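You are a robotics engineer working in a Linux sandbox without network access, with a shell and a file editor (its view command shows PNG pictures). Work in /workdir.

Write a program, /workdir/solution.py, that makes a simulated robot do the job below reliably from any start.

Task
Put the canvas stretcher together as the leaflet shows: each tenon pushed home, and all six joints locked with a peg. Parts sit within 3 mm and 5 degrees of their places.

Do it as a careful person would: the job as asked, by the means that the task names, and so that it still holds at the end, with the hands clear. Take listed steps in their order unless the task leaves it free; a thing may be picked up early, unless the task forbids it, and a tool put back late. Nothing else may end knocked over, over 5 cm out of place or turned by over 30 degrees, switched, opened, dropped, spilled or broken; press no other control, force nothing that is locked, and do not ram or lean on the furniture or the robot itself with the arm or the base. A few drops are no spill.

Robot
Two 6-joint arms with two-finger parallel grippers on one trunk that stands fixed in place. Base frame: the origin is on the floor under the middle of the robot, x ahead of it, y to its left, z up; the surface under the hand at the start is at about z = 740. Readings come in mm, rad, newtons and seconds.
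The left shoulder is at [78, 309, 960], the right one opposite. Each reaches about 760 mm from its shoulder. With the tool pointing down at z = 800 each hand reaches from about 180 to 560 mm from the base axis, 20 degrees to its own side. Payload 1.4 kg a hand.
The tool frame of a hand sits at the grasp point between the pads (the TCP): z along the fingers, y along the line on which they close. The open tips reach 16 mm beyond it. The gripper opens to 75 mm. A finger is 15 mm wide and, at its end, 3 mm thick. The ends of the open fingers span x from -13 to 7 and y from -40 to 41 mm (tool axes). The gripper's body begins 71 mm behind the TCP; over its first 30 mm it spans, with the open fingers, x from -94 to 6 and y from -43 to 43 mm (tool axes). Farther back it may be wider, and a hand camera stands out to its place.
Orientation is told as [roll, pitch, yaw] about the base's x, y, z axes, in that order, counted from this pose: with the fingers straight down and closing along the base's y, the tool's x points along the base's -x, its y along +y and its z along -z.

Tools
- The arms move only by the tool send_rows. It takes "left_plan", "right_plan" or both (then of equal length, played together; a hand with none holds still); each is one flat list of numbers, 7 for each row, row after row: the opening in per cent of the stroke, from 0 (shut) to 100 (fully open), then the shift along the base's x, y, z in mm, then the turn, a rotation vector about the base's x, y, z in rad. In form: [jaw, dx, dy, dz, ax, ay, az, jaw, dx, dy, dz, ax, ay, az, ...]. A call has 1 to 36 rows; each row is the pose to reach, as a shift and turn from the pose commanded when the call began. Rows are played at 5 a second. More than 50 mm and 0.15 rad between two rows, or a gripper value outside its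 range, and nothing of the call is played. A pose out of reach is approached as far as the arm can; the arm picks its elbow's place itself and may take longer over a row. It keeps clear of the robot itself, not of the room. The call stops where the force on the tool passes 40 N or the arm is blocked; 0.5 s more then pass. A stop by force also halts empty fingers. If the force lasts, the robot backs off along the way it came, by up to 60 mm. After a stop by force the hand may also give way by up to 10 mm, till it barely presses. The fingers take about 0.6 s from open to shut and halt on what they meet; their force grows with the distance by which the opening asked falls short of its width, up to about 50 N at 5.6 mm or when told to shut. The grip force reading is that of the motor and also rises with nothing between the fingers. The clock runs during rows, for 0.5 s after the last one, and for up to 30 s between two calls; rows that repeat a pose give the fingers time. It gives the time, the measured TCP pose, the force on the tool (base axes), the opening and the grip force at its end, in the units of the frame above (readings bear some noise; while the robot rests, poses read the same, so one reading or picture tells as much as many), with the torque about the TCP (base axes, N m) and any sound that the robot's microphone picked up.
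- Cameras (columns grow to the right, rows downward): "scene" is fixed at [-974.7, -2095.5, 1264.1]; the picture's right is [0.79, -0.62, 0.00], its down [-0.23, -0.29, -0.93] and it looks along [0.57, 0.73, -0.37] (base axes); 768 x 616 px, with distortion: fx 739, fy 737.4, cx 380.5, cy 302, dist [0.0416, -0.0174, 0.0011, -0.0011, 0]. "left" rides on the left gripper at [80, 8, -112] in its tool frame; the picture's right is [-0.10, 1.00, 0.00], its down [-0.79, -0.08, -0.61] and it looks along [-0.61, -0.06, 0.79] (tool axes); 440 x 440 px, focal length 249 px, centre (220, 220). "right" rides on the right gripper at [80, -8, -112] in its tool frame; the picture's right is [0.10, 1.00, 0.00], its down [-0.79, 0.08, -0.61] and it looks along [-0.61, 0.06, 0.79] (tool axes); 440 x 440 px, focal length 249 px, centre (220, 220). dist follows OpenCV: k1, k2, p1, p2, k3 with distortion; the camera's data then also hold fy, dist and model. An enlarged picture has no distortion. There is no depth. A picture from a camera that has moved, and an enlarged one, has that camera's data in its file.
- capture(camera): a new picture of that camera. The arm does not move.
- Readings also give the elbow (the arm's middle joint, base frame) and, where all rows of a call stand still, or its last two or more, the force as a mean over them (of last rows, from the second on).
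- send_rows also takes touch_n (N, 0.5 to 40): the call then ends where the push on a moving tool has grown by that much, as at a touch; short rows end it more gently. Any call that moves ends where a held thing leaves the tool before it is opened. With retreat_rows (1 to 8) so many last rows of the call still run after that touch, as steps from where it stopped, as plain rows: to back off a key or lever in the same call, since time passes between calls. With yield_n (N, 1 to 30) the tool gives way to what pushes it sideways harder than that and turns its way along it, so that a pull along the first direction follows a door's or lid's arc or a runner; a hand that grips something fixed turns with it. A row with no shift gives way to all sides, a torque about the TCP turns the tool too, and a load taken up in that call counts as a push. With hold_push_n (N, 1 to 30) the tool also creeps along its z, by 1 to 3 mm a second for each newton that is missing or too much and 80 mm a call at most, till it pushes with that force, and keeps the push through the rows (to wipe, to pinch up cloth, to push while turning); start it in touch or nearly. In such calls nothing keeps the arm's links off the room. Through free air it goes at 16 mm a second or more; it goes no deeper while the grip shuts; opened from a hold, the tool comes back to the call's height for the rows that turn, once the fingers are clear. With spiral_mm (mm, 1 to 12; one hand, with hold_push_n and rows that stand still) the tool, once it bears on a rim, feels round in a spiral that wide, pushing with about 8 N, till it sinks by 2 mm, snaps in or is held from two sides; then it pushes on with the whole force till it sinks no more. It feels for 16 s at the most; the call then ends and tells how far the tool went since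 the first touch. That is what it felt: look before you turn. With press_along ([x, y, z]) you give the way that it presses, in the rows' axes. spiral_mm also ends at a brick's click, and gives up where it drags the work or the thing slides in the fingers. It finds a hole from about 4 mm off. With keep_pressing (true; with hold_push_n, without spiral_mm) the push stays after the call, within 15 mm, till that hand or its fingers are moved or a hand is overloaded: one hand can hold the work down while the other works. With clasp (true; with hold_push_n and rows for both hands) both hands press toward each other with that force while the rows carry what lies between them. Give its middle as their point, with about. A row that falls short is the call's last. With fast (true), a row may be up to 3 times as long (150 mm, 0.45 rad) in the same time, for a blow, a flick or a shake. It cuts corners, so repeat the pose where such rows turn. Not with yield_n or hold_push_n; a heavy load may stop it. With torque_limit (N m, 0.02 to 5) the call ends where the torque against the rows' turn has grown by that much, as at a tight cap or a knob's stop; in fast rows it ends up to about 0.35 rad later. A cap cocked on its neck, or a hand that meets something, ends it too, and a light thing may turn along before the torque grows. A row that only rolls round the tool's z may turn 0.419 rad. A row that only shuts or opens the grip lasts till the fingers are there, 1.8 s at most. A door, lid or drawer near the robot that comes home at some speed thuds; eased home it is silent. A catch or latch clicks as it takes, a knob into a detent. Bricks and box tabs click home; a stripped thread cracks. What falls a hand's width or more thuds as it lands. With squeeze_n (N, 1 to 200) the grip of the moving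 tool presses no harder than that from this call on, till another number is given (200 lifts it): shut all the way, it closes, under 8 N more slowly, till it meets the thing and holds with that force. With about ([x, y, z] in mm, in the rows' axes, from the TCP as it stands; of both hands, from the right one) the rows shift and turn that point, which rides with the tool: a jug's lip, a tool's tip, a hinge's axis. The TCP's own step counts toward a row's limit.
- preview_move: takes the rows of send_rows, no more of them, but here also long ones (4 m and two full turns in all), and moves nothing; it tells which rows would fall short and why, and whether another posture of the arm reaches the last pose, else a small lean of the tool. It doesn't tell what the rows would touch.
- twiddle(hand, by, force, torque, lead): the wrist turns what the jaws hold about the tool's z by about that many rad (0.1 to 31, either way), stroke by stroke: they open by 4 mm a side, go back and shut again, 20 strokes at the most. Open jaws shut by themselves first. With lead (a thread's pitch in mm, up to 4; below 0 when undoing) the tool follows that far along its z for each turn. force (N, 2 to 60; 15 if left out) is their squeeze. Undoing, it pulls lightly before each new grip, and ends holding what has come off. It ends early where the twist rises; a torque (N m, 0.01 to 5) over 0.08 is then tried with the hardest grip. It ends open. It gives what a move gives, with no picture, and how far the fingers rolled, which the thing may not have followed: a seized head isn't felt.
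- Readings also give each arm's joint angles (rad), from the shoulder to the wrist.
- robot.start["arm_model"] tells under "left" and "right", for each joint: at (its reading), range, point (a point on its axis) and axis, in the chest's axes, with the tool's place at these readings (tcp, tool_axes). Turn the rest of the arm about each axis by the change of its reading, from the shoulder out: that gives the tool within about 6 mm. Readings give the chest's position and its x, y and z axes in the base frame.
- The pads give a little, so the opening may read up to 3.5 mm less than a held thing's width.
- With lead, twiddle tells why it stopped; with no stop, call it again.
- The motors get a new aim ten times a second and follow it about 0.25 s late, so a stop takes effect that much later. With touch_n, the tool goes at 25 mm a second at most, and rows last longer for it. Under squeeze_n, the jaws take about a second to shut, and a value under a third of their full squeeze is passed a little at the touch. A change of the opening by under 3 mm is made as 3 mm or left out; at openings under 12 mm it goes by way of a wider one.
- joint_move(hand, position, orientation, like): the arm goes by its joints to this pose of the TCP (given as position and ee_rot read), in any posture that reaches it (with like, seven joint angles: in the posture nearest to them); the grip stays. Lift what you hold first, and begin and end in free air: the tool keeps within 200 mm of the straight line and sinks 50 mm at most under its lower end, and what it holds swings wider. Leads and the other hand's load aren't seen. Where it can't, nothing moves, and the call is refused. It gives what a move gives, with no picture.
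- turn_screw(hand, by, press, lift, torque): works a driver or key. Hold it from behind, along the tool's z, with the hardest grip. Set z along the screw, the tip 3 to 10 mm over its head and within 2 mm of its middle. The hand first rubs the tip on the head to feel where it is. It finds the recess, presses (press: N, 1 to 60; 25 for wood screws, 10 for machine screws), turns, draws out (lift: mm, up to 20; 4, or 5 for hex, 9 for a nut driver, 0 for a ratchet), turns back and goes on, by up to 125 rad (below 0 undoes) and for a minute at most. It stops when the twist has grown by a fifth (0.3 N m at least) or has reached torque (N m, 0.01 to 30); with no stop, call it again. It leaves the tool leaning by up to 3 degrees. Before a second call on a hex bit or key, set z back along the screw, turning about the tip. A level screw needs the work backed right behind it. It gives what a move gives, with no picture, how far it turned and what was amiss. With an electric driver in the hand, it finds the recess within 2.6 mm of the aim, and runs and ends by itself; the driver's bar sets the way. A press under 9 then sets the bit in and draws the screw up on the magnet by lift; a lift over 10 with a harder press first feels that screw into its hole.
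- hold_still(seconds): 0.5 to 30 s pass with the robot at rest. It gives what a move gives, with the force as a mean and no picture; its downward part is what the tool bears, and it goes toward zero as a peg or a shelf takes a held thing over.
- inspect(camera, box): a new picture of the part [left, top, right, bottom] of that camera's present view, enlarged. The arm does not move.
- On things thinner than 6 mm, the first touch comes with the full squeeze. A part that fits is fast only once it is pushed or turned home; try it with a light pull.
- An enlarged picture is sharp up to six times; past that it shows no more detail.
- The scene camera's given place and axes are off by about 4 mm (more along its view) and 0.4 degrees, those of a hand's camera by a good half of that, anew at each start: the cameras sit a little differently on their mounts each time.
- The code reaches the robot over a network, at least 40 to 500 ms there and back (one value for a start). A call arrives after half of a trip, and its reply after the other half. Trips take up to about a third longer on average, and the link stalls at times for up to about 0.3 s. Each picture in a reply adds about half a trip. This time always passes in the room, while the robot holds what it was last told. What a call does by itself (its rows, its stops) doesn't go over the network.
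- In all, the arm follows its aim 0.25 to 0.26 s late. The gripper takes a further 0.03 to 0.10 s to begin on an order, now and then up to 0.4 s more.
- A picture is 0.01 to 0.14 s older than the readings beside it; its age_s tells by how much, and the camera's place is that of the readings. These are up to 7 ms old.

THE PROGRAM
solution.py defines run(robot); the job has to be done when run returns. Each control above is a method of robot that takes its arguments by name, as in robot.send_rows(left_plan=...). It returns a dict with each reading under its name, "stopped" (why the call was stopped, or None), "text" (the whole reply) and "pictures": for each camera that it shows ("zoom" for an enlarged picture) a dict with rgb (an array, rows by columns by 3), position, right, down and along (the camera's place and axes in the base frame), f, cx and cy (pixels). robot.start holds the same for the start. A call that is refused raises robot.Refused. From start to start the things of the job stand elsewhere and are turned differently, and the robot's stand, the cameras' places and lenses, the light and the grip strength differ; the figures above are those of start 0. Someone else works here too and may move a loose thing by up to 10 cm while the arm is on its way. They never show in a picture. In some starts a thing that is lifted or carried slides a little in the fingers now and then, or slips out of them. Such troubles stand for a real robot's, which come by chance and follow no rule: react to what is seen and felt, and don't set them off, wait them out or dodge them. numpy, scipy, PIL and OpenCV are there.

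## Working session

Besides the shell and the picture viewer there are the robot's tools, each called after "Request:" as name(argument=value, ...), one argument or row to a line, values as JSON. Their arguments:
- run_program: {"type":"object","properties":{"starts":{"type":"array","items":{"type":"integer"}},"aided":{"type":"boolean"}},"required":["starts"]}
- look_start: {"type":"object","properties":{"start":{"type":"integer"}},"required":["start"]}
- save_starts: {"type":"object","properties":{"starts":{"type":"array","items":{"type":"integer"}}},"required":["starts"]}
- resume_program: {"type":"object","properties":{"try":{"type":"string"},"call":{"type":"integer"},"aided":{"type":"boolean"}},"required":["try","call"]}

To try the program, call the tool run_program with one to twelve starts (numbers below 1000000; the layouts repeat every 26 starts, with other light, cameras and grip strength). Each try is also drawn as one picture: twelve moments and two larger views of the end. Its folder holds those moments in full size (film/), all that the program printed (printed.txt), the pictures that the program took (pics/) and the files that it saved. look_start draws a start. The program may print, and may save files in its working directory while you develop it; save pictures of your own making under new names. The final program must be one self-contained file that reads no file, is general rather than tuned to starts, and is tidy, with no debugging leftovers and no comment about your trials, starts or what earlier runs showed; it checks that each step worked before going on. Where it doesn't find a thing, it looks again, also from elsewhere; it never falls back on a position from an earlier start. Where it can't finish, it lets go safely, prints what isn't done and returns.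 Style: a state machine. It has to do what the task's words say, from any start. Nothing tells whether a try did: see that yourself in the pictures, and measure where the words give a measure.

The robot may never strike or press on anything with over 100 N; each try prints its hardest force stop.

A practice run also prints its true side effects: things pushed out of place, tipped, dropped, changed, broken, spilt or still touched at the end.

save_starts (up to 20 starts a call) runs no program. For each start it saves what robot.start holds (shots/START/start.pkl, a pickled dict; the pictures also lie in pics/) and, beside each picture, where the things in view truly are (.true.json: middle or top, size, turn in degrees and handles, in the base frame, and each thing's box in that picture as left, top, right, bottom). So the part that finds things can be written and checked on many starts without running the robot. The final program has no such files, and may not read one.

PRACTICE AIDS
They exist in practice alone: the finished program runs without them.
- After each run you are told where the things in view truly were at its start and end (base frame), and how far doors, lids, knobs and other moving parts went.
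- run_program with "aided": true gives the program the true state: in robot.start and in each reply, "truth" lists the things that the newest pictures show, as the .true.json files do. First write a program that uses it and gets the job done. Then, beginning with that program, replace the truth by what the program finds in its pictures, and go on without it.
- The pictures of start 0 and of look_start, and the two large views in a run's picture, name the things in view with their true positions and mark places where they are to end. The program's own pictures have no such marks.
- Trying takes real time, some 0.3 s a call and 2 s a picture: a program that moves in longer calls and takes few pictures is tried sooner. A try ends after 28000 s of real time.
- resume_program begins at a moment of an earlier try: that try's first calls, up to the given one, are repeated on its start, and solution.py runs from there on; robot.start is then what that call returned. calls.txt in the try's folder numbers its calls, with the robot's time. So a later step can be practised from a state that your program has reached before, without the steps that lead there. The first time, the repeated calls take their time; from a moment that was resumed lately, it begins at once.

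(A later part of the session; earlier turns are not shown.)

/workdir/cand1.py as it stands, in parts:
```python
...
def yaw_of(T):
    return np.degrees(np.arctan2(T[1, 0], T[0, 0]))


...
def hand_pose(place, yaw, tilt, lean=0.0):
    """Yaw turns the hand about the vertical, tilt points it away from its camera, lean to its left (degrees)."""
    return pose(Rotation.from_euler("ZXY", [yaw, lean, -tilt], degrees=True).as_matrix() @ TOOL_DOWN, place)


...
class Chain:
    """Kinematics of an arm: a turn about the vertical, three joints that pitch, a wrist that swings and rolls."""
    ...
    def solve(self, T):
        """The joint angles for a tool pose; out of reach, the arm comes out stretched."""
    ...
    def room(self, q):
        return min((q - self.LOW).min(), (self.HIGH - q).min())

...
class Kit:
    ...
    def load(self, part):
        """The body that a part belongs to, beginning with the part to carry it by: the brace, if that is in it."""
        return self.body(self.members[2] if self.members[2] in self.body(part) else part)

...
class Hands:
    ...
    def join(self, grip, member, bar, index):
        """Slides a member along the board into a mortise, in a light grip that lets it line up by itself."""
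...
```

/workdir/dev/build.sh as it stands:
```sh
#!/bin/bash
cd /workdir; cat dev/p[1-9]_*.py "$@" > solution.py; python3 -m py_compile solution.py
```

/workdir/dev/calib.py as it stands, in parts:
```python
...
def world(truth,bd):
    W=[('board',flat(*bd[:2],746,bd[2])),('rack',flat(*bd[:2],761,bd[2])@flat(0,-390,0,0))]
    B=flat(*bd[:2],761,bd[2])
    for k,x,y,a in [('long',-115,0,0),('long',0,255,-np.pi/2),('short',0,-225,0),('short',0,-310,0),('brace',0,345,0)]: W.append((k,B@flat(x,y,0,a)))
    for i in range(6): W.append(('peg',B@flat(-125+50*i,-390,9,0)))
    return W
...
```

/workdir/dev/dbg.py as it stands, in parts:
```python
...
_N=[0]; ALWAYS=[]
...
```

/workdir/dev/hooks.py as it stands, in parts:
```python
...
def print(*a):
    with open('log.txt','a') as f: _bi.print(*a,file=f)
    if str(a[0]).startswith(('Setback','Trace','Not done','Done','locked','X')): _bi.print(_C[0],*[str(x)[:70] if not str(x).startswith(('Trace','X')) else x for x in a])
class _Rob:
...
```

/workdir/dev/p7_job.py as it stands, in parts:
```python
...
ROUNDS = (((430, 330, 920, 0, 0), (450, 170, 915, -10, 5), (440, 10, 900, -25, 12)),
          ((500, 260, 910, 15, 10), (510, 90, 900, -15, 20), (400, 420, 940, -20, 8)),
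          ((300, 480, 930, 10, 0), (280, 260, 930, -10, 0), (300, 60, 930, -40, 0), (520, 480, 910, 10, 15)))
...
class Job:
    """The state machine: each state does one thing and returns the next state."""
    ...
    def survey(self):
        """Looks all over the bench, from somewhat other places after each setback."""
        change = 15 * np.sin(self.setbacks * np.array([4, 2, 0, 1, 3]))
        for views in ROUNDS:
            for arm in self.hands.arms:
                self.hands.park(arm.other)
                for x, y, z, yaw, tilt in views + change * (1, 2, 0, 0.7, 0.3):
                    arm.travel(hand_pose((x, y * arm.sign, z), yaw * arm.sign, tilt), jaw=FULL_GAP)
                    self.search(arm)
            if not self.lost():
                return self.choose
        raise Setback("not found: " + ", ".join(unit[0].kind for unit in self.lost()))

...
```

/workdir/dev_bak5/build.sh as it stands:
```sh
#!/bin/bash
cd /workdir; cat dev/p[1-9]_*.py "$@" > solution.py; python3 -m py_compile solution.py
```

```bash
cd /workdir && grep -n "fit br5" runs/044_start20048/log.txt | head; sed -n 112,197p runs/044_start20048/log.txt | cut -c1-190; echo ...; sed -n 238,290p runs/044_start20048/log.txt | cut -c1-190
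```

```text
128:== call 195 t 386 fit br5[576.9 -7.2 761.0 | 0.0 0.0 178.4] L1[432.2 -2.1 761.0 | -0.0 -0.0 -91.5] 1
130:  83 R take<join<fit br5:114/0.95(28/0.8)
238:== call 366 t 687 fit br5[530.9 -7.3 761.0 | 0.0 -0.0 178.3] L1[430.9 -4.4 761.0 | 0.0 -0.0 -92.6] 1
240:  166 R take<join<fit br5:76/1.00(11/1.0)
243:  169 R take<join<fit br5:28/0.99(1/0.8)
367:== call 566 t 1085 fit br5[570.9 -1.8 761.0 | -0.0 -0.0 -0.2] L2[427.6 -2.2 761.0 | -0.0 0.0 -90.5] 1
  74 R measure_seam<_m<check_seam L1:90/1.00(50/1.0) s3:65/1.00(0/0.0) rel [130.2 100.8 -0.0 | 0.0 -0.0 89.9] F [1.6 0.5 0.3]
     seam 0.1 believed 0.8
== call 175 t 348 choose L1[432.9 -2.5 761.0 | -0.0 -0.0 -91.6] gaps 0.0 - 0.8 pegs - - -
== call 175 t 348 lay br5[568.8 384.1 761.0 | 0.0 0.0 178.9] [576.8 -6.4 761.0 | -0.0 0.0 -1.6]
== call 175 t 348 move br5+0[568.8 384.1 761.0 | 0.0 0.0 178.9] left hold [0.0 0.0 10.5 | 180.0 40.0 -0.0] -> [576.8 -6.4 761.0 | 0.0 -0.0 178.4]
     take br5 left [0.0 0.0 10.5 | 180.0 40.0 -0.0]
  75 L take<carry<move br5:78/1.00(12/1.0)
  76 L take br5:93/0.99(10/0.9)
  77 L take br5:92/0.97(20/0.9)
  78 L take<carry<move br5:76/0.97(20/0.9)
     gap 26.9 in hand [-1.4 4.4 13.2 | -180.0 40.2 -0.4]
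  79 L check_hold<_c<carry<move bd0:46/0.85(11/0.4) br5:77/0.98(21/0.9)
  80 L check_hold<_c<carry<move bd0:28/0.64(28/0.6) br5:73/1.00(20/1.0)
  81 L set_down<move bd0:20/0.64(20/0.6) br5:76/0.98(20/0.9)
  82 L set_down<move br5:76/1.00(6/1.0)
== call 195 t 386 choose L1[432.2 -2.1 761.0 | -0.0 -0.0 -91.5] gaps 0.0 - 0.8 pegs - - -
== call 195 t 386 fit br5[576.9 -7.2 761.0 | 0.0 0.0 178.4] L1[432.2 -2.1 761.0 | -0.0 -0.0 -91.5] 1
     take br5 right [55.0 -0.0 10.5 | 180.0 28.0 -0.0]
  83 R take<join<fit br5:114/0.95(28/0.8)
  84 R take bd0:15/0.47(15/0.5) br5:94/0.90(26/0.7)
  85 R take bd0:13/0.41(13/0.4) br5:79/0.93(22/0.8)
  86 R take<join<fit bd0:14/0.46(14/0.5) br5:60/0.90(23/0.7)
     gap 27.8 in hand [55.4 1.8 12.0 | -179.9 28.4 0.5]
  87 L holding_down<__enter__<join<fit L1:64/1.00(13/1.0) s3:20/0.73(6/0.6)
  88 L holding_down<__enter__ L1:67/1.00(17/1.0) s3:17/0.67(7/0.4)
  89 L watch<join<fit L1:58/1.00(16/1.0) s3:17/0.65(6/0.3) br5:61/0.95(7/0.9) rel [0.6 143.8 -0.0 | -0.0 -0.2 -90.5] F [ 0.1  1.6 14.8]
  90 R watch<join<fit bd0:13/0.48(13/0.5) L1:96/0.97(29/1.0) br5:60/0.91(22/0.8) rel [1.1 143.7 -0.1 | -0.0 -0.1 -90.5] F [-0.2  1.1  0.2]
  91 L watch<join L1:58/1.00(16/1.0) s3:15/0.61(7/0.4) br5:61/0.96(7/1.0) rel [-0.5 138.3 -0.1 | -0.2 -0.2 -89.9] F [ 0.3 -0.6 15.9]
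  92 R watch<join bd0:13/0.48(13/0.5) L1:92/0.94(29/1.0) br5:51/0.89(20/0.7) rel [-0.6 138.2 -0.1 | -0.2 -0.2 -89.7] F [-1.5 -0.4 -0.3]
  93 L watch<slide<join<fit L1:58/1.00(16/1.0) s3:23/0.76(7/0.5) br5:59/0.95(1/0.9) rel [-1.8 117.2 0.2 | -0.1 -0.1 -89.4] F [ 0.  -0.4 15.5]
  94 R watch<slide<join<fit bd0:13/0.41(13/0.4) L1:159/0.99(20/1.0) br5:27/0.98(6/0.9) rel [-1.0 117.1 -0.2 | -0.0 -0.0 -89.4] F [5.7 3.8 0. ]
  95 L watch<slide<join<fit bd0:52/0.78(45/0.9) L1:58/1.00(16/1.0) s3:33/0.83(7/0.5) br5:64/0.94(7/1.0) rel [-1.7 98.1 0.5 | -0.0 0.1 -89.8] F [ 0.7 -0.2 15.6]
  96 R watch<slide<join<fit L1:171/0.97(16/1.0) br5:13/0.97(4/1.0) rel [0.3 99.4 -0.0 | 0.0 0.1 -90.0] F [5.  3.8 0.5]
== call 230 t 454 check_seam L1[432.3 -2.3 761.0 | -0.0 0.0 -91.4] 1
  97 R measure_seam<_m<check_seam L1:185/0.98(25/1.0) br5:59/0.98(9/1.0) rel [0.2 100.5 0.0 | 0.0 0.0 -90.2] F [-0.3  0.2  0.1]
  98 R measure_seam<_m<check_seam L1:99/1.00(30/1.0) br5:65/1.00(0/0.0) rel [0.3 100.5 0.0 | 0.0 0.0 -90.1] F [-0.3  0.2  0.1]
     seam 0.1 believed 0.5
== call 234 t 460 choose L1[432.4 -2.2 761.0 | -0.0 0.0 -91.4] gaps -0.0 0.5 -0.1 pegs - - -
== call 234 t 460 check_seam L1[432.4 -2.2 761.0 | -0.0 0.0 -91.4] 2
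  99 R measure_seam<_m<check_seam L1:117/0.99(32/1.0) s3:62/1.00(11/1.0) rel [129.5 100.6 0.0 | 0.0 -0.0 90.0] F [3.3 2.4 0.8]
  100 R measure_seam<_m<check_seam L1:89/1.00(50/1.0) s3:62/1.00(0/0.0) rel [129.8 100.6 0.0 | 0.0 -0.0 90.0] F [3.3 2.4 0.8]
     seam 0.2 believed 0.6
== call 237 t 464 choose L1[432.2 -2.1 761.0 | -0.0 0.0 -91.5] gaps 0.3 0.8 0.6 pegs - - -
== call 237 t 464 check_seam L1[432.2 -2.1 761.0 | -0.0 0.0 -91.5] 0
  101 L measure_seam<_m<check_seam L1:124/0.97(36/1.0) s4:61/1.00(11/1.0) rel [-129.3 100.4 -0.0 | -0.0 -0.0 89.9] F [-4.4  2.1 -0.4]
  102 L measure_seam<_m<check_seam L1:90/0.99(50/1.0) s4:63/1.00(0/0.0) rel [-129.7 100.4 -0.0 | -0.0 -0.0 89.9] F [-4.4  2.1 -0.4]
     seam 0.0 believed 0.4
== call 241 t 472 choose L1[432.1 -2.3 761.0 | -0.0 0.0 -91.6] gaps 0.4 0.8 0.7 pegs - - -
== call 241 t 472 lock L1[432.1 -2.3 761.0 | -0.0 0.0 -91.6] 2
     take p11 right [17.8 0.0 9.1 | 180.0 -50.0 180.0]
  103 R take<take_peg<lock p11:17/1.00(5/1.0)
  104 R take p11:18/1.00(6/1.0)
  105 R take p11:15/1.00(5/1.0)
  106 R take<take_peg<lock 
     gap 14.4 in hand [18.7 -2.1 8.5 | 180.0 -49.6 -179.9]
  107 R check_hold<_c<lift_peg<lock p11:15/1.00(4/1.0)
  108 L insert_peg<lock 
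  109 R check_hold<_c<insert_peg<lock p11:15/1.00(4/1.0)
  110 R watch_peg<watch L1:104/0.97(43/1.0) p11:41/0.90(12/0.7) rel [129.8 1.2 42.6 ^ 0.2 -0.3] F [-1.3 -0.2 -0.5]
  111 L watch<insert_peg  EYE [129.8 0.8 42.8 ^ 0.2 0.0] 18/0.96
  112 R watch_peg<watch L1:101/0.91(42/1.0) p11:41/1.00(12/1.0) rel [129.8 1.3 31.5 ^ 0.0 -0.2] F [-0.1  0.1 -3.4]
  113 L watch<insert_peg  EYE [129.7 1.5 31.4 ^ -0.0 -0.0] 19/0.93
  114 R watch_peg<insert_peg<lock L1:71/0.82(14/1.0) p11:18/1.00(7/1.0) rel [130.1 2.2 12.7 ^ -0.1 -0.5] F [ 2.9  1.3 -2.8]
  115 R watch_peg<drive_peg<insert_peg<lock L1:73/0.75(14/1.0) p11:19/1.00(8/1.0) rel [130.2 -2.3 10.4 ^ -0.2 0.8] F [-0.3 -0.8  2.9]
  116 R watch_peg<drive_peg<insert_peg<lock L1:71/0.76(14/1.0) p11:19/1.00(8/1.0) rel [130.2 -2.3 10.6 ^ -0.3 0.5] F [-0.7  0.5  8.1]
  117 R watch_peg<drive_peg<insert_peg<lock L1:72/0.78(14/1.0) s3:16/0.79(5/0.4) p11:19/1.00(8/1.0) rel [130.2 -1.6 10.4 ^ -0.3 0.3] F [-2.2  0.2 12. ]
  118 R watch_peg<drive_peg<insert_peg<lock L1:72/0.78(14/1.0) p11:19/1.00(8/1.0) rel [130.2 -1.9 10.6 ^ -0.2 -0.0] F [-1.8  0.7 16.8]
  119 R watch_peg<drive_peg<insert_peg<lock L1:71/0.80(14/1.0) p11:20/1.00(9/1.0) rel [130.3 -1.5 10.3 ^ 0.0 -0.1] F [-3.4 -0.9 22.4]
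== call 279 t 540 choose L1[432.2 -2.5 761.0 | -0.0 -0.0 -91.8] gaps 0.0 -0.5 0.3 pegs - - 1.3
== call 279 t 540 check_peg L1[432.2 -2.5 761.0 | -0.0 -0.0 -91.8] 2
  120 R measure_peg<_m2<check_peg L1:120/0.99(27/1.0) p11:16/1.00(5/1.0) rel [129.9 2.0 9.4 ^ 0.0 -0.0] F [0.  0.7 1. ]
  121 R measure_peg<_m2<check_peg L1:60/1.00(21/1.0) p11:40/1.00(12/1.0) rel [130.1 1.9 8.6 ^ 0.0 -0.0] F [0.  0.7 1. ]
     peg height -0.4
== call 283 t 548 choose L1[431.1 -3.5 761.0 | -0.0 -0.0 -92.2] gaps -0.6 -0.5 0.7 pegs - - -0.4
== call 283 t 548 lock L1[431.1 -3.5 761.0 | -0.0 -0.0 -92.2] 1
     take p8 right [21.1 0.0 3.2 ^ -9.9 0.0]
  122 R take<take_peg<lock p8:14/1.00(5/1.0)
  123 R take p8:13/1.00(4/1.0)
  124 R take p8:15/1.00(4/1.0)
  125 R take<take_peg<lock 
     gap 14.4 in hand [21.1 -2.2 2.8 ^ -9.9 -0.2]
  126 R check_hold<_c<lift_peg<lock 
  127 L insert_peg<lock 
  128 R check_hold<_c<insert_peg<lock p8:8/1.00(3/1.0)
  129 R watch_peg<watch L1:143/1.00(26/1.0) p8:17/0.94(5/1.0) rel [-0.5 1.5 40.8 ^ 0.2 -0.1] F [ 0.  -0.5  0.1]
  130 L watch<insert_peg s3:35/0.77(0/0.0) EYE [-0.4 0.4 42.2 ^ 0.1 0.0] 19/0.89
...
== call 366 t 687 fit br5[530.9 -7.3 761.0 | 0.0 -0.0 178.3] L1[430.9 -4.4 761.0 | 0.0 -0.0 -92.6] 1
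     take br5 right [55.0 -0.0 10.5 | 180.0 16.0 -0.0]
  166 R take<join<fit br5:76/1.00(11/1.0)
  167 R take br5:76/1.00(12/1.0)
  168 R take br5:63/1.00(2/1.0)
  169 R take<join<fit br5:28/0.99(1/0.8)
     gap 27.8 in hand [53.6 1.7 12.2 | 179.9 16.1 -0.0]
  170 L holding_down<__enter__<join<fit L1:64/0.97(13/1.0)
  171 L holding_down<__enter__ bd0:50/0.78(44/0.9) L1:70/0.97(17/1.0)
  172 L watch<join<fit bd0:52/0.75(44/0.9) L1:63/0.97(17/1.0) s3:28/0.76(7/0.5) br5:60/0.95(4/1.0) rel [-0.8 103.7 -0.1 | -0.2 -0.0 -89.6] F [-0.2 -0.1 15. ]
  173 R watch<join<fit L1:191/0.97(18/1.0) br5:27/0.98(0/0.9) rel [-1.1 103.1 0.1 | -0.2 0.1 -89.5] F [-0.3 -0.9  0.3]
  174 L watch<slide<join<fit bd0:52/0.73(44/0.8) L1:62/0.97(17/1.0) s3:28/0.82(7/0.5) br5:60/0.96(6/1.0) rel [-2.2 98.4 1.0 | -0.5 0.3 -89.8] F [-0.8  0.  15.4]
  175 R watch<slide<join<fit L1:181/0.98(17/1.0) br5:14/0.79(0/0.0) rel [0.3 99.8 0.5 | -0.4 0.2 -90.1] F [5.3 2.4 0.8]
== call 395 t 744 check_seam L1[430.0 -4.3 761.0 | -0.0 -0.0 -92.2] 1
  176 R measure_seam<_m<check_seam L1:187/0.98(18/1.0) br5:59/0.98(9/1.0) rel [0.1 100.5 -0.0 | -0.0 -0.0 -90.0] F [0.8 1.  0.6]
  177 R measure_seam<_m<check_seam L1:98/1.00(30/1.0) br5:65/1.00(0/0.0) rel [0.2 100.5 -0.0 | -0.0 -0.0 -90.0] F [0.8 1.  0.6]
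     seam 0.0 believed 0.5
== call 399 t 751 choose L1[430.1 -4.2 761.0 | 0.0 -0.0 -92.3] gaps 2.2 0.5 0.2 pegs - - 0.0
== call 399 t 751 check_seam L1[430.1 -4.2 761.0 | 0.0 -0.0 -92.3] 0
  178 L measure_seam<_m<check_seam L1:136/0.97(36/0.9) s4:74/1.00(11/1.0) rel [-130.4 102.0 0.0 | 0.0 -0.0 90.6] F [0.4 0.3 0. ]
  179 L measure_seam<_m<check_seam L1:109/0.97(50/0.9) s4:83/0.77(0/1.0) rel [-130.4 102.4 0.0 | 0.0 -0.0 90.5] F [0.4 0.3 0. ]
     seam 1.0 believed 2.4
== call 403 t 760 choose L1[429.4 -4.5 761.0 | -0.0 -0.0 -92.1] gaps 2.4 0.8 0.2 pegs - - 0.0
== call 403 t 760 lock L1[429.4 -4.5 761.0 | -0.0 -0.0 -92.1] 1
     take p8 right [21.1 0.0 3.2 ^ -9.9 0.0]
  180 R take<take_peg<lock p8:14/1.00(6/1.0)
  181 R take p8:13/1.00(4/1.0)
  182 R take p8:15/1.00(4/1.0)
  183 R take<take_peg<lock 
     gap 14.4 in hand [22.0 -1.4 2.8 ^ -10.1 -0.1]
  184 R check_hold<_c<lift_peg<lock p8:8/1.00(3/1.0)
  185 L insert_peg<lock 
  186 R check_hold<_c<insert_peg<lock p8:8/1.00(3/1.0)
  187 R watch_peg<watch L1:145/1.00(26/1.0) p8:18/1.00(5/1.0) rel [0.2 0.6 39.9 ^ 0.2 0.1] F [-0.1  0.6 -1.2]
  188 L watch<insert_peg s3:36/0.76(0/0.0) EYE [0.3 -0.6 41.5 ^ 0.2 0.2] 22/0.89
  189 R watch_peg<watch L1:130/1.00(20/1.0) p8:18/1.00(5/1.0) rel [0.5 2.3 32.0 ^ -0.1 -0.2] F [ 0.  -1.2 -0.4]
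  190 L watch<insert_peg s3:21/0.54(0/0.0) EYE [0.4 2.1 32.2 ^ -0.1 -0.2] 18/0.83
  191 R watch_peg<insert_peg<lock L1:100/1.00(2/1.0) p8:10/0.80(0/0.0) rel [-0.4 2.2 16.2 ^ 0.1 -0.3] F [-2.3 -2.5 -0.4]
  192 R watch_peg<drive_peg<insert_peg<lock L1:88/1.00(0/0.0) p8:12/1.00(2/1.0) rel [0.4 1.1 9.4 ^ -0.2 0.3] F [-0.9 -0.1  2.9]
== call 433 t 820 choose L1[429.9 -4.7 761.0 | -0.0 -0.0 -92.3] gaps 2.2 0.5 1.0 pegs - 0.4 0.0
== call 433 t 820 check_peg L1[429.9 -4.7 761.0 | -0.0 -0.0 -92.3] 1
  193 R measure_peg<_m2<check_peg L1:178/0.97(7/1.0) p8:16/1.00(5/1.0) rel [0.1 1.9 8.7 ^ -0.0 0.0] F [1.4 0.5 0. ]
  194 R measure_peg<_m2<check_peg L1:60/1.00(0/0.0) p8:39/1.00(11/1.0) rel [0.1 2.0 7.9 ^ 0.0 -0.0] F [1.4 0.5 0. ]
     peg height -1.1
== call 437 t 828 choose L1[429.5 -4.5 761.0 | -0.0 -0.0 -92.1] gaps 2.7 0.6 0.0 pegs - -1.1 0.0
== call 437 t 828 lock L1[429.5 -4.5 761.0 | -0.0 -0.0 -92.1] 0
     take p6 right [19.5 0.0 7.0 | 180.0 -62.0 180.0]
  195 R take<take_peg<lock p6:16/1.00(5/1.0)
  196 R take p6:17/1.00(6/1.0)
  197 R take p6:17/1.00(5/1.0)
  198 R take<take_peg<lock 
     gap 14.4 in hand [20.4 -1.8 7.2 | -179.4 -61.8 179.5]
  199 R check_hold<_c<lift_peg<lock br5:10/0.80(7/0.8) p6:11/1.00(5/1.0)
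```

```bash
cd /workdir && python3 - <<'E'
import sys; sys.path.insert(0,'dev'); from ed import sub
sub('p7_job.py',
("change = 15 * np.sin(self.setbacks * np.array([4, 2, 0, 1, 3]))","change = np.sin(self.setbacks * np.arange(1, 6)) ** 2 * (-35, 45, 0, 12, 8)"),
("views + change * (1, 2, 0, 0.7, 0.3):","views + change:"))
E
cat > /tmp/t.py <<'E'
import pickle,glob
src=''.join(open(f).read() for f in sorted(glob.glob('/workdir/dev/p[1-7]_*.py'))); exec(src)
st=pickle.load(open('/workdir/shots/20049/start.pkl','rb'))
for side,sg in (('left',1),):
    c=Chain(st,side)
    for k in range(10):
        change = np.sin(k * np.arange(1, 6)) ** 2 * (-35, 45, 0, 12, 8)
        print(side,k,change.round(),' '.join('%.2f'%c.room(c.solve(hand_pose((x,y*sg,z),yaw*sg,t))) for v in ROUNDS for x,y,z,yaw,t in v+change))
E
python3 /tmp/t.py
cat > dev/x8.py <<'E'

# survey only; compare with the truth
def run(robot):
    rb=_Rob(robot); job=Job(rb); tr={}
    class R2(_Rob):
        def __getattr__(s,n):
            g=_Rob.__getattr__(s,n)
            def h(**k):
                r=g(**k)
                for t in r.get('truth') or []: tr[str(t.get('name'))+str(np.round(np.array(t.get('middle',[0,0,0]))/20))]=t
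                return r
            return h
    job=Job(R2(robot))
    try: job.survey(); ok='ok'
    except Setback as e: ok=str(e)
    pts=np.array([t['middle'] for t in tr.values() if 'middle' in t]) if tr else np.zeros((1,3))
    print('X',ok,'pictures',_N[0],'errors',[int(np.linalg.norm(pts-p.place,axis=1).min()) for p in job.world.parts[1:6]],
          'mortise side',[int(yaw_of(p.pose)) for p in job.kit.longs])
E
dev/build.sh dev/dbg.py dev/hooks.py dev/x8.py; head -c 700 shots/20049/pics/000_left.true.json
```

```text
left 0 [-0.  0.  0.  0.  0.] 0.28 0.33 0.26 0.39 0.42 0.40 0.37 0.41 0.31 0.18
left 1 [-25.  37.   0.   7.   7.] 0.50 0.59 0.71 0.65 0.90 0.53 0.50 0.50 0.51 0.56
left 2 [-29.  26.   0.  12.   2.] 0.39 0.47 0.55 0.52 0.73 0.47 0.42 0.44 0.42 0.45
left 3 [-1.  4.  0.  3.  3.] 0.37 0.43 0.43 0.49 0.56 0.46 0.43 0.46 0.39 0.33
left 4 [-20.  44.   0.   1.   7.] 0.47 0.57 0.70 0.64 0.89 0.49 0.47 0.49 0.50 0.46
left 5 [-32.  13.   0.  10.   0.] 0.35 0.42 0.48 0.48 0.67 0.44 0.39 0.41 0.37 0.44
left 6 [-3. 13.  0. 10.  8.] 0.48 0.55 0.62 0.60 0.72 0.55 0.51 0.52 0.49 0.50
left 7 [-15.  44.   0.   1.   1.] 0.34 0.43 0.55 0.49 0.71 0.40 0.38 0.43 0.40 0.20
left 8 [-34.   4.   0.   4.   4.] 0.45 0.52 0.60 0.59 0.79 0.51 0.47 0.46 0.44 0.62
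left 9 [-6. 25.  0. 12.  6.] 0.43 0.51 0.60 0.55 0.72 0.51 0.47 0.49 0.46 0.40
{"time_s": 0.0, "things": [{"name": "long stretcher bar", "centre": [440.0, 63.0, 761.0], "size": [300.0, 40.0, 18.0], "yaw": -91.0, "tilt": 0, "foot_top_z": [752.0, 770.0], "box": [0, 195, 112, 223]}, {"name": "long stretcher bar", "centre": [559.0, 316.0, 761.0], "size": [300.0, 40.0, 18.0], "yaw": 179.0, "tilt": 0, "foot_top_z": [752.0, 770.0], "box": [150, 185, 194, 300]}, {"name": "short stretcher bar", "centre": [551.0, -164.0, 761.0], "size": [40.0, 224.0, 18.0], "yaw": -91.0, "tilt": 0, "foot_top_z": [752.0, 770.0]}, {"name": "short stretcher bar", "centre": [549.0, -249.0, 761.0], "size": [40.0, 224.0, 18.0], "yaw": -91.0, "tilt": 0, "foot_top_z": [752.0, 770.0]}, {"name": "narrow c
```

```bash
cd /workdir && cat > dev/x8.py <<'E'

# survey only; compare with the truth
def run(robot):
    job=Job(_Rob(robot))
    try: job.survey(); ok='ok'
    except Setback as e: ok=str(e)
    tr=[t for t in robot.start['truth'] if 'centre' in t]
    pts=np.array([t['centre'] for t in tr])
    near=lambda p: tr[np.linalg.norm(pts-p.place,axis=1).argmin()]
    print('X',ok,'pictures',_N[0],'errors',[int(np.linalg.norm(pts-p.place,axis=1).min()) for p in job.world.parts[1:6]],
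          'yaw',[int((yaw_of(p.pose)-near(p)['yaw']+180)%360-180) for p in job.kit.longs])
E
dev/build.sh dev/dbg.py dev/hooks.py dev/x8.py
```

```text
(no output)
```

Request:
run_program(
  starts=[6234,20038,20051,20048,20024,20037,20021,20074,20049,20006,20027,20007],
  aided=true,
)

```text
start 6234: the program ran to its end; ended at 51 s after 14 calls; force stops 0; side effects: none; picture: runs/045_start6234/film.png
truly, at the start (base frame, mm): long stretcher bar middle [443.0, 48.0, 761.0], turned -92.0 degrees; long stretcher bar middle [565.0, 300.0, 761.0], turned 178.0 degrees; short stretcher bar middle [551.0, -180.0, 761.0], turned -92.0 degrees; short stretcher bar middle [548.0, -265.0, 761.0], turned -92.0 degrees; narrow cross brace middle [568.0, 390.0, 761.0], turned -92.0 degrees; locking peg middle [421.0, -341.0, 768.0], turned -92.0 degrees; locking peg middle [471.0, -343.0, 768.0], turned -92.0 degrees; locking peg middle [521.0, -344.0, 768.0], turned -92.0 degrees; locking peg middle [571.0, -346.0, 768.0], turned -92.0 degrees; locking peg middle [621.0, -347.0, 768.0], turned -92.0 degrees; locking peg middle [671.0, -349.0, 768.0], turned -92.0 degrees
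truly, at the end (base frame, mm): long stretcher bar middle [443.0, 48.0, 761.0], turned -92.0 degrees; long stretcher bar middle [565.0, 300.0, 761.0], turned 178.0 degrees; short stretcher bar middle [551.0, -180.0, 761.0], turned -92.0 degrees; short stretcher bar middle [548.0, -265.0, 761.0], turned -92.0 degrees; narrow cross brace middle [568.0, 390.0, 761.0], turned -92.0 degrees; locking peg middle [421.0, -341.0, 768.0], turned -92.0 degrees; locking peg middle [471.0, -343.0, 768.0], turned -92.0 degrees; locking peg middle [521.0, -344.0, 768.0], turned -92.0 degrees; locking peg middle [571.0, -346.0, 768.0], turned -92.0 degrees; locking peg middle [621.0, -347.0, 768.0], turned -92.0 degrees; locking peg middle [671.0, -349.0, 768.0], turned -92.0 degrees; stretcher work board middle [558.0, 45.0, 755.0], turned -92.0 degrees; stretcher leaflet middle [870.0, 60.0, 873.0], turned -90.0 degrees
14 X ok pictures 6 errors [3, 5, 6, 6, 6] yaw [0, 0]

start 20038: the program ran to its end; ended at 88 s after 28 calls; force stops 0; side effects: none; picture: runs/045_start20038/film.png
truly, at the start (base frame, mm): long stretcher bar middle [449.0, 89.0, 761.0], turned -92.0 degrees; long stretcher bar middle [574.0, 339.0, 761.0], turned 178.0 degrees; short stretcher bar middle [554.0, -141.0, 761.0], turned -92.0 degrees; short stretcher bar middle [550.0, -226.0, 761.0], turned -92.0 degrees; narrow cross brace middle [578.0, 429.0, 761.0], turned -92.0 degrees; locking peg middle [422.0, -300.0, 768.0], turned -92.0 degrees; locking peg middle [522.0, -304.0, 768.0], turned -92.0 degrees; locking peg middle [572.0, -307.0, 768.0], turned -92.0 degrees
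truly, at the end (base frame, mm): long stretcher bar middle [449.0, 89.0, 761.0], turned -92.0 degrees; long stretcher bar middle [574.0, 339.0, 761.0], turned 178.0 degrees; short stretcher bar middle [554.0, -141.0, 761.0], turned -92.0 degrees; short stretcher bar middle [550.0, -226.0, 761.0], turned -92.0 degrees; narrow cross brace middle [578.0, 429.0, 761.0], turned -92.0 degrees; locking peg middle [422.0, -300.0, 768.0], turned -92.0 degrees; locking peg middle [472.0, -302.0, 768.0], turned -92.0 degrees; locking peg middle [522.0, -304.0, 768.0], turned -92.0 degrees; locking peg middle [572.0, -307.0, 768.0], turned -92.0 degrees; locking peg middle [622.0, -309.0, 768.0], turned -92.0 degrees; locking peg middle [672.0, -311.0, 768.0], turned -92.0 degrees; stretcher work board middle [564.0, 84.0, 755.0], turned -92.0 degrees
28 X ok pictures 12 errors [2, 4, 3, 3, 4] yaw [0, 0]

start 20051: the program ran to its end; ended at 46 s after 14 calls; force stops 0; side effects: none; picture: runs/045_start20051/film.png
truly, at the start (base frame, mm): long stretcher bar middle [445.0, 88.0, 761.0], turned -92.0 degrees; long stretcher bar middle [569.0, 339.0, 761.0], turned 178.0 degrees; short stretcher bar middle [551.0, -141.0, 761.0], turned -92.0 degrees; short stretcher bar middle [548.0, -226.0, 761.0], turned -92.0 degrees; narrow cross brace middle [572.0, 429.0, 761.0], turned -92.0 degrees; locking peg middle [670.0, -310.0, 768.0], turned -92.0 degrees
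truly, at the end (base frame, mm): long stretcher bar middle [445.0, 88.0, 761.0], turned -92.0 degrees; long stretcher bar middle [569.0, 339.0, 761.0], turned 178.0 degrees; short stretcher bar middle [551.0, -141.0, 761.0], turned -92.0 degrees; short stretcher bar middle [548.0, -226.0, 761.0], turned -92.0 degrees; narrow cross brace middle [572.0, 429.0, 761.0], turned -92.0 degrees; locking peg middle [420.0, -301.0, 768.0], turned -92.0 degrees; locking peg middle [470.0, -303.0, 768.0], turned -92.0 degrees; locking peg middle [520.0, -305.0, 768.0], turned -92.0 degrees; locking peg middle [570.0, -307.0, 768.0], turned -92.0 degrees; locking peg middle [620.0, -308.0, 768.0], turned -92.0 degrees; locking peg middle [670.0, -310.0, 768.0], turned -92.0 degrees; stretcher work board middle [559.0, 84.0, 755.0], turned -92.0 degrees; stretcher leaflet middle [870.0, 60.0, 873.0], turned -90.0 degrees
14 X ok pictures 6 errors [6, 7, 9, 8, 7] yaw [0, 0]

start 20048: the program ran to its end; ended at 47 s after 14 calls; force stops 0; side effects: none; picture: runs/045_start20048/film.png
truly, at the start (base frame, mm): long stretcher bar middle [449.0, 45.0, 761.0], turned -91.0 degrees; long stretcher bar middle [568.0, 298.0, 761.0], turned 179.0 degrees; short stretcher bar middle [561.0, -182.0, 761.0], turned -91.0 degrees; short stretcher bar middle [559.0, -267.0, 761.0], turned -91.0 degrees; narrow cross brace middle [569.0, 388.0, 761.0], turned -91.0 degrees; locking peg middle [433.0, -345.0, 768.0], turned -91.0 degrees; locking peg middle [483.0, -345.0, 768.0], turned -91.0 degrees; locking peg middle [533.0, -346.0, 768.0], turned -91.0 degrees; locking peg middle [583.0, -347.0, 768.0], turned -91.0 degrees; locking peg middle [633.0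, -348.0, 768.0], turned -91.0 degrees; locking peg middle [683.0, -348.0, 768.0], turned -91.0 degrees
truly, at the end (base frame, mm): long stretcher bar middle [449.0, 45.0, 761.0], turned -91.0 degrees; long stretcher bar middle [568.0, 298.0, 761.0], turned 179.0 degrees; short stretcher bar middle [561.0, -182.0, 761.0], turned -91.0 degrees; short stretcher bar middle [559.0, -267.0, 761.0], turned -91.0 degrees; narrow cross brace middle [569.0, 388.0, 761.0], turned -91.0 degrees; locking peg middle [433.0, -345.0, 768.0], turned -91.0 degrees; locking peg middle [483.0, -345.0, 768.0], turned -91.0 degrees; locking peg middle [533.0, -346.0, 768.0], turned -91.0 degrees; locking peg middle [583.0, -347.0, 768.0], turned -91.0 degrees; locking peg middle [633.0, -348.0, 768.0], turned -91.0 degrees; locking peg middle [683.0, -348.0, 768.0], turned -91.0 degrees; stretcher work board middle [564.0, 43.0, 755.0], turned -91.0 degrees; stretcher leaflet middle [870.0, 60.0, 873.0], turned -90.0 degrees
14 X ok pictures 6 errors [8, 10, 8, 9, 9] yaw [0, 0]

start 20024: the program ran to its end; ended at 95 s after 28 calls; force stops 0; side effects: none; picture: runs/045_start20024/film.png
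truly, at the start (base frame, mm): long stretcher bar middle [451.0, 84.0, 761.0], turned -92.0 degrees; long stretcher bar middle [575.0, 335.0, 761.0], turned 178.0 degrees; short stretcher bar middle [559.0, -145.0, 761.0], turned -92.0 degrees; short stretcher bar middle [556.0, -230.0, 761.0], turned -92.0 degrees; narrow cross brace middle [578.0, 425.0, 761.0], turned -92.0 degrees; locking peg middle [428.0, -306.0, 768.0], turned -92.0 degrees; locking peg middle [478.0, -307.0, 768.0], turned -92.0 degrees; locking peg middle [528.0, -309.0, 768.0], turned -92.0 degrees; locking peg middle [578.0, -311.0, 768.0], turned -92.0 degrees; locking peg middle [628.0, -312.0, 768.0], turned -92.0 degrees; locking peg middle [678.0, -314.0, 768.0], turned -92.0 degrees
truly, at the end (base frame, mm): long stretcher bar middle [451.0, 84.0, 761.0], turned -92.0 degrees; long stretcher bar middle [575.0, 335.0, 761.0], turned 178.0 degrees; short stretcher bar middle [559.0, -145.0, 761.0], turned -92.0 degrees; short stretcher bar middle [556.0, -230.0, 761.0], turned -92.0 degrees; narrow cross brace middle [578.0, 425.0, 761.0], turned -92.0 degrees; locking peg middle [428.0, -306.0, 768.0], turned -92.0 degrees; locking peg middle [478.0, -307.0, 768.0], turned -92.0 degrees; locking peg middle [528.0, -309.0, 768.0], turned -92.0 degrees; locking peg middle [578.0, -311.0, 768.0], turned -92.0 degrees; locking peg middle [628.0, -312.0, 768.0], turned -92.0 degrees; locking peg middle [678.0, -314.0, 768.0], turned -92.0 degrees; stretcher work board middle [566.0, 80.0, 755.0], turned -92.0 degrees
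28 X ok pictures 12 errors [3, 3, 4, 4, 3] yaw [0, 0]

start 20037: the program ran to its end; ended at 50 s after 14 calls; force stops 0; side effects: none; picture: runs/045_start20037/film.png
truly, at the start (base frame, mm): long stretcher bar middle [446.0, 27.0, 761.0], turned -90.0 degrees; long stretcher bar middle [561.0, 282.0, 761.0], turned -180.0 degrees; short stretcher bar middle [561.0, -198.0, 761.0], turned -90.0 degrees; short stretcher bar middle [561.0, -283.0, 761.0], turned -90.0 degrees; narrow cross brace middle [561.0, 372.0, 761.0], turned -90.0 degrees; locking peg middle [436.0, -363.0, 768.0], turned -90.0 degrees; locking peg middle [486.0, -363.0, 768.0], turned -90.0 degrees; locking peg middle [536.0, -363.0, 768.0], turned -90.0 degrees; locking peg middle [586.0, -363.0, 768.0], turned -90.0 degrees; locking peg middle [636.0, -363.0, 768.0], turned -90.0 degrees; locking peg middle [686.0, -363.0, 768.0], turned -90.0 degrees
truly, at the end (base frame, mm): long stretcher bar middle [446.0, 27.0, 761.0], turned -90.0 degrees; long stretcher bar middle [561.0, 282.0, 761.0], turned -180.0 degrees; short stretcher bar middle [561.0, -198.0, 761.0], turned -90.0 degrees; short stretcher bar middle [561.0, -283.0, 761.0], turned -90.0 degrees; narrow cross brace middle [561.0, 372.0, 761.0], turned -90.0 degrees; locking peg middle [436.0, -363.0, 768.0], turned -90.0 degrees; locking peg middle [486.0, -363.0, 768.0], turned -90.0 degrees; locking peg middle [536.0, -363.0, 768.0], turned -90.0 degrees; locking peg middle [586.0, -363.0, 768.0], turned -90.0 degrees; locking peg middle [636.0, -363.0, 768.0], turned -90.0 degrees; locking peg middle [686.0, -363.0, 768.0], turned -90.0 degrees; stretcher work board middle [561.0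, 27.0, 755.0], turned -90.0 degrees; stretcher leaflet middle [870.0, 60.0, 873.0], turned -90.0 degrees
14 X ok pictures 6 errors [11, 10, 16, 15, 9] yaw [0, 1]

start 20021: the program ran to its end; ended at 52 s after 14 calls; force stops 0; side effects: none; picture: runs/045_start20021/film.png
truly, at the start (base frame, mm): long stretcher bar middle [451.0, 43.0, 761.0], turned -92.0 degrees; long stretcher bar middle [574.0, 294.0, 761.0], turned 178.0 degrees; short stretcher bar middle [560.0, -185.0, 761.0], turned -92.0 degrees; short stretcher bar middle [557.0, -270.0, 761.0], turned -92.0 degrees; narrow cross brace middle [576.0, 384.0, 761.0], turned -92.0 degrees; locking peg middle [430.0, -347.0, 768.0], turned -92.0 degrees; locking peg middle [480.0, -348.0, 768.0], turned -92.0 degrees; locking peg middle [530.0, -350.0, 768.0], turned -92.0 degrees; locking peg middle [580.0, -351.0, 768.0], turned -92.0 degrees; locking peg middle [630.0, -352.0, 768.0], turned -92.0 degrees; locking peg middle [680.0, -354.0, 768.0], turned -92.0 degrees; stretcher work board middle [566.0, 40.0, 755.0], turned -92.0 degrees
truly, at the end (base frame, mm): long stretcher bar middle [451.0, 43.0, 761.0], turned -92.0 degrees; long stretcher bar middle [574.0, 294.0, 761.0], turned 178.0 degrees; short stretcher bar middle [560.0, -185.0, 761.0], turned -92.0 degrees; short stretcher bar middle [557.0, -270.0, 761.0], turned -92.0 degrees; narrow cross brace middle [576.0, 384.0, 761.0], turned -92.0 degrees; locking peg middle [430.0, -347.0, 768.0], turned -92.0 degrees; locking peg middle [480.0, -348.0, 768.0], turned -92.0 degrees; locking peg middle [530.0, -350.0, 768.0], turned -92.0 degrees; locking peg middle [580.0, -351.0, 768.0], turned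 -92.0 degrees; locking peg middle [630.0, -352.0, 768.0], turned -92.0 degrees; locking peg middle [680.0, -354.0, 768.0], turned -92.0 degrees; stretcher work board middle [566.0, 40.0, 755.0], turned -92.0 degrees; stretcher leaflet middle [870.0, 60.0, 873.0], turned -90.0 degrees
14 X ok pictures 6 errors [3, 3, 2, 2, 5] yaw [0, 0]

start 20074: the program ran to its end; ended at 53 s after 14 calls; force stops 0; side effects: none; picture: runs/045_start20074/film.png
truly, at the start (base frame, mm): long stretcher bar middle [449.0, 45.0, 761.0], turned -91.0 degrees; long stretcher bar middle [568.0, 298.0, 761.0], turned 179.0 degrees; short stretcher bar middle [561.0, -182.0, 761.0], turned -91.0 degrees; short stretcher bar middle [559.0, -267.0, 761.0], turned -91.0 degrees; narrow cross brace middle [569.0, 388.0, 761.0], turned -91.0 degrees; locking peg middle [533.0, -346.0, 768.0], turned -91.0 degrees; locking peg middle [583.0, -347.0, 768.0], turned -91.0 degrees; locking peg middle [633.0, -348.0, 768.0], turned -91.0 degrees; locking peg middle [683.0, -348.0, 768.0], turned -91.0 degrees
truly, at the end (base frame, mm): long stretcher bar middle [449.0, 45.0, 761.0], turned -91.0 degrees; long stretcher bar middle [568.0, 298.0, 761.0], turned 179.0 degrees; short stretcher bar middle [561.0, -182.0, 761.0], turned -91.0 degrees; short stretcher bar middle [559.0, -267.0, 761.0], turned -91.0 degrees; narrow cross brace middle [569.0, 388.0, 761.0], turned -91.0 degrees; locking peg middle [433.0, -345.0, 768.0], turned -91.0 degrees; locking peg middle [483.0, -345.0, 768.0], turned -91.0 degrees; locking peg middle [533.0, -346.0, 768.0], turned -91.0 degrees; locking peg middle [583.0, -347.0, 768.0], turned -91.0 degrees; locking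 peg middle [633.0, -348.0, 768.0], turned -91.0 degrees; locking peg middle [683.0, -348.0, 768.0], turned -91.0 degrees; stretcher work board middle [564.0, 43.0, 755.0], turned -91.0 degrees; stretcher leaflet middle [870.0, 60.0, 873.0], turned -90.0 degrees
14 X ok pictures 6 errors [10, 12, 9, 10, 11] yaw [0, 0]

start 20049: the program ran to its end; ended at 48 s after 14 calls; force stops 0; side effects: none; picture: runs/045_start20049/film.png
truly, at the start (base frame, mm): long stretcher bar middle [440.0, 63.0, 761.0], turned -91.0 degrees; long stretcher bar middle [559.0, 316.0, 761.0], turned 179.0 degrees; short stretcher bar middle [551.0, -164.0, 761.0], turned -91.0 degrees; short stretcher bar middle [549.0, -249.0, 761.0], turned -91.0 degrees; narrow cross brace middle [561.0, 406.0, 761.0], turned -91.0 degrees; locking peg middle [673.0, -331.0, 768.0], turned -91.0 degrees
truly, at the end (base frame, mm): long stretcher bar middle [440.0, 63.0, 761.0], turned -91.0 degrees; long stretcher bar middle [559.0, 316.0, 761.0], turned 179.0 degrees; short stretcher bar middle [551.0, -164.0, 761.0], turned -91.0 degrees; short stretcher bar middle [549.0, -249.0, 761.0], turned -91.0 degrees; narrow cross brace middle [561.0, 406.0, 761.0], turned -91.0 degrees; locking peg middle [423.0, -327.0, 768.0], turned -91.0 degrees; locking peg middle [473.0, -328.0, 768.0], turned -91.0 degrees; locking peg middle [523.0, -329.0, 768.0], turned -91.0 degrees; locking peg middle [573.0, -330.0, 768.0], turned -91.0 degrees; locking peg middle [623.0, -330.0, 768.0], turned -91.0 degrees; locking peg middle [673.0, -331.0, 768.0], turned -91.0 degrees; stretcher work board middle [555.0, 61.0, 755.0], turned -91.0 degrees; stretcher leaflet middle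 [870.0, 60.0, 873.0], turned -90.0 degrees
14 X ok pictures 6 errors [3, 4, 6, 5, 4] yaw [0, 0]

start 20006: the program ran to its end; ended at 48 s after 14 calls; force stops 0; side effects: none; picture: runs/045_start20006/film.png
truly, at the start (base frame, mm): long stretcher bar middle [448.0, 53.0, 761.0], turned -91.0 degrees; long stretcher bar middle [566.0, 306.0, 761.0], turned 179.0 degrees; short stretcher bar middle [560.0, -174.0, 761.0], turned -91.0 degrees; short stretcher bar middle [559.0, -259.0, 761.0], turned -91.0 degrees; narrow cross brace middle [568.0, 396.0, 761.0], turned -91.0 degrees; locking peg middle [433.0, -337.0, 768.0], turned -91.0 degrees; locking peg middle [483.0, -338.0, 768.0], turned -91.0 degrees; locking peg middle [533.0, -338.0, 768.0], turned -91.0 degrees; locking peg middle [583.0, -339.0, 768.0], turned -91.0 degrees; locking peg middle [633.0, -340.0, 768.0], turned -91.0 degrees; locking peg middle [683.0, -340.0, 768.0], turned -91.0 degrees
truly, at the end (base frame, mm): long stretcher bar middle [448.0, 53.0, 761.0], turned -91.0 degrees; long stretcher bar middle [566.0, 306.0, 761.0], turned 179.0 degrees; short stretcher bar middle [560.0, -174.0, 761.0], turned -91.0 degrees; short stretcher bar middle [559.0, -259.0, 761.0], turned -91.0 degrees; narrow cross brace middle [568.0, 396.0, 761.0], turned -91.0 degrees; locking peg middle [433.0, -337.0, 768.0], turned -91.0 degrees; locking peg middle [483.0, -338.0, 768.0], turned -91.0 degrees; locking peg middle [533.0, -338.0, 768.0], turned -91.0 degrees; locking peg middle [583.0, -339.0, 768.0], turned -91.0 degrees; locking peg middle [633.0, -340.0, 768.0], turned -91.0 degrees; locking peg middle [683.0, -340.0, 768.0], turned -91.0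 degrees; stretcher work board middle [563.0, 51.0, 755.0], turned -91.0 degrees; stretcher leaflet middle [870.0, 60.0, 873.0], turned -90.0 degrees
14 X ok pictures 6 errors [6, 8, 5, 6, 8] yaw [0, 0]

start 20027: the program ran to its end; ended at 48 s after 14 calls; force stops 0; side effects: none; picture: runs/045_start20027/film.png
truly, at the start (base frame, mm): long stretcher bar middle [446.0, 44.0, 761.0], turned -92.0 degrees; long stretcher bar middle [570.0, 295.0, 761.0], turned 178.0 degrees; short stretcher bar middle [553.0, -185.0, 761.0], turned -92.0 degrees; short stretcher bar middle [550.0, -270.0, 761.0], turned -92.0 degrees; narrow cross brace middle [573.0, 385.0, 761.0], turned -92.0 degrees; locking peg middle [422.0, -345.0, 768.0], turned -92.0 degrees; locking peg middle [622.0, -352.0, 768.0], turned -92.0 degrees; locking peg middle [672.0, -354.0, 768.0], turned -92.0 degrees
truly, at the end (base frame, mm): long stretcher bar middle [446.0, 44.0, 761.0], turned -92.0 degrees; long stretcher bar middle [570.0, 295.0, 761.0], turned 178.0 degrees; short stretcher bar middle [553.0, -185.0, 761.0], turned -92.0 degrees; short stretcher bar middle [550.0, -270.0, 761.0], turned -92.0 degrees; narrow cross brace middle [573.0, 385.0, 761.0], turned -92.0 degrees; locking peg middle [422.0, -345.0, 768.0], turned -92.0 degrees; locking peg middle [472.0, -347.0, 768.0], turned -92.0 degrees; locking peg middle [522.0, -349.0, 768.0], turned -92.0 degrees; locking peg middle [572.0, -350.0, 768.0], turned -92.0 degrees; locking peg middle [622.0, -352.0, 768.0], turned -92.0 degrees; locking peg middle [672.0, -354.0, 768.0], turned -92.0 degrees; stretcher work board middle [561.0, 40.0, 755.0], turned -92.0 degrees; stretcher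 leaflet middle [870.0, 60.0, 873.0], turned -90.0 degrees
14 X ok pictures 6 errors [8, 7, 9, 9, 7] yaw [0, 0]

start 20007: the program ran to its end; ended at 48 s after 14 calls; force stops 0; side effects: none; picture: runs/045_start20007/film.png
truly, at the start (base frame, mm): long stretcher bar middle [454.0, 39.0, 761.0], turned -91.0 degrees; long stretcher bar middle [574.0, 292.0, 761.0], turned 179.0 degrees; short stretcher bar middle [564.0, -188.0, 761.0], turned -91.0 degrees; short stretcher bar middle [562.0, -273.0, 761.0], turned -91.0 degrees; narrow cross brace middle [576.0, 382.0, 761.0], turned -91.0 degrees; locking peg middle [436.0, -351.0, 768.0], turned -91.0 degrees; locking peg middle [486.0, -352.0, 768.0], turned -91.0 degrees; locking peg middle [536.0, -353.0, 768.0], turned -91.0 degrees; locking peg middle [586.0, -354.0, 768.0], turned -91.0 degrees; locking peg middle [636.0, -355.0, 768.0], turned -91.0 degrees; locking peg middle [686.0, -356.0, 768.0], turned -91.0 degrees
truly, at the end (base frame, mm): long stretcher bar middle [454.0, 39.0, 761.0], turned -91.0 degrees; long stretcher bar middle [574.0, 292.0, 761.0], turned 179.0 degrees; short stretcher bar middle [564.0, -188.0, 761.0], turned -91.0 degrees; short stretcher bar middle [562.0, -273.0, 761.0], turned -91.0 degrees; narrow cross brace middle [576.0, 382.0, 761.0], turned -91.0 degrees; locking peg middle [436.0, -351.0, 768.0], turned -91.0 degrees; locking peg middle [486.0, -352.0, 768.0], turned -91.0 degrees; locking peg middle [536.0, -353.0, 768.0], turned -91.0 degrees; locking peg middle [586.0, -354.0, 768.0], turned -91.0 degrees; locking peg middle [636.0, -355.0, 768.0], turned -91.0 degrees; locking peg middle [686.0, -356.0, 768.0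], turned -91.0 degrees; stretcher work board middle [569.0, 37.0, 755.0], turned -91.0 degrees; stretcher leaflet middle [870.0, 60.0, 873.0], turned -90.0 degrees
14 X ok pictures 6 errors [3, 2, 3, 3, 2] yaw [0, 0]
```

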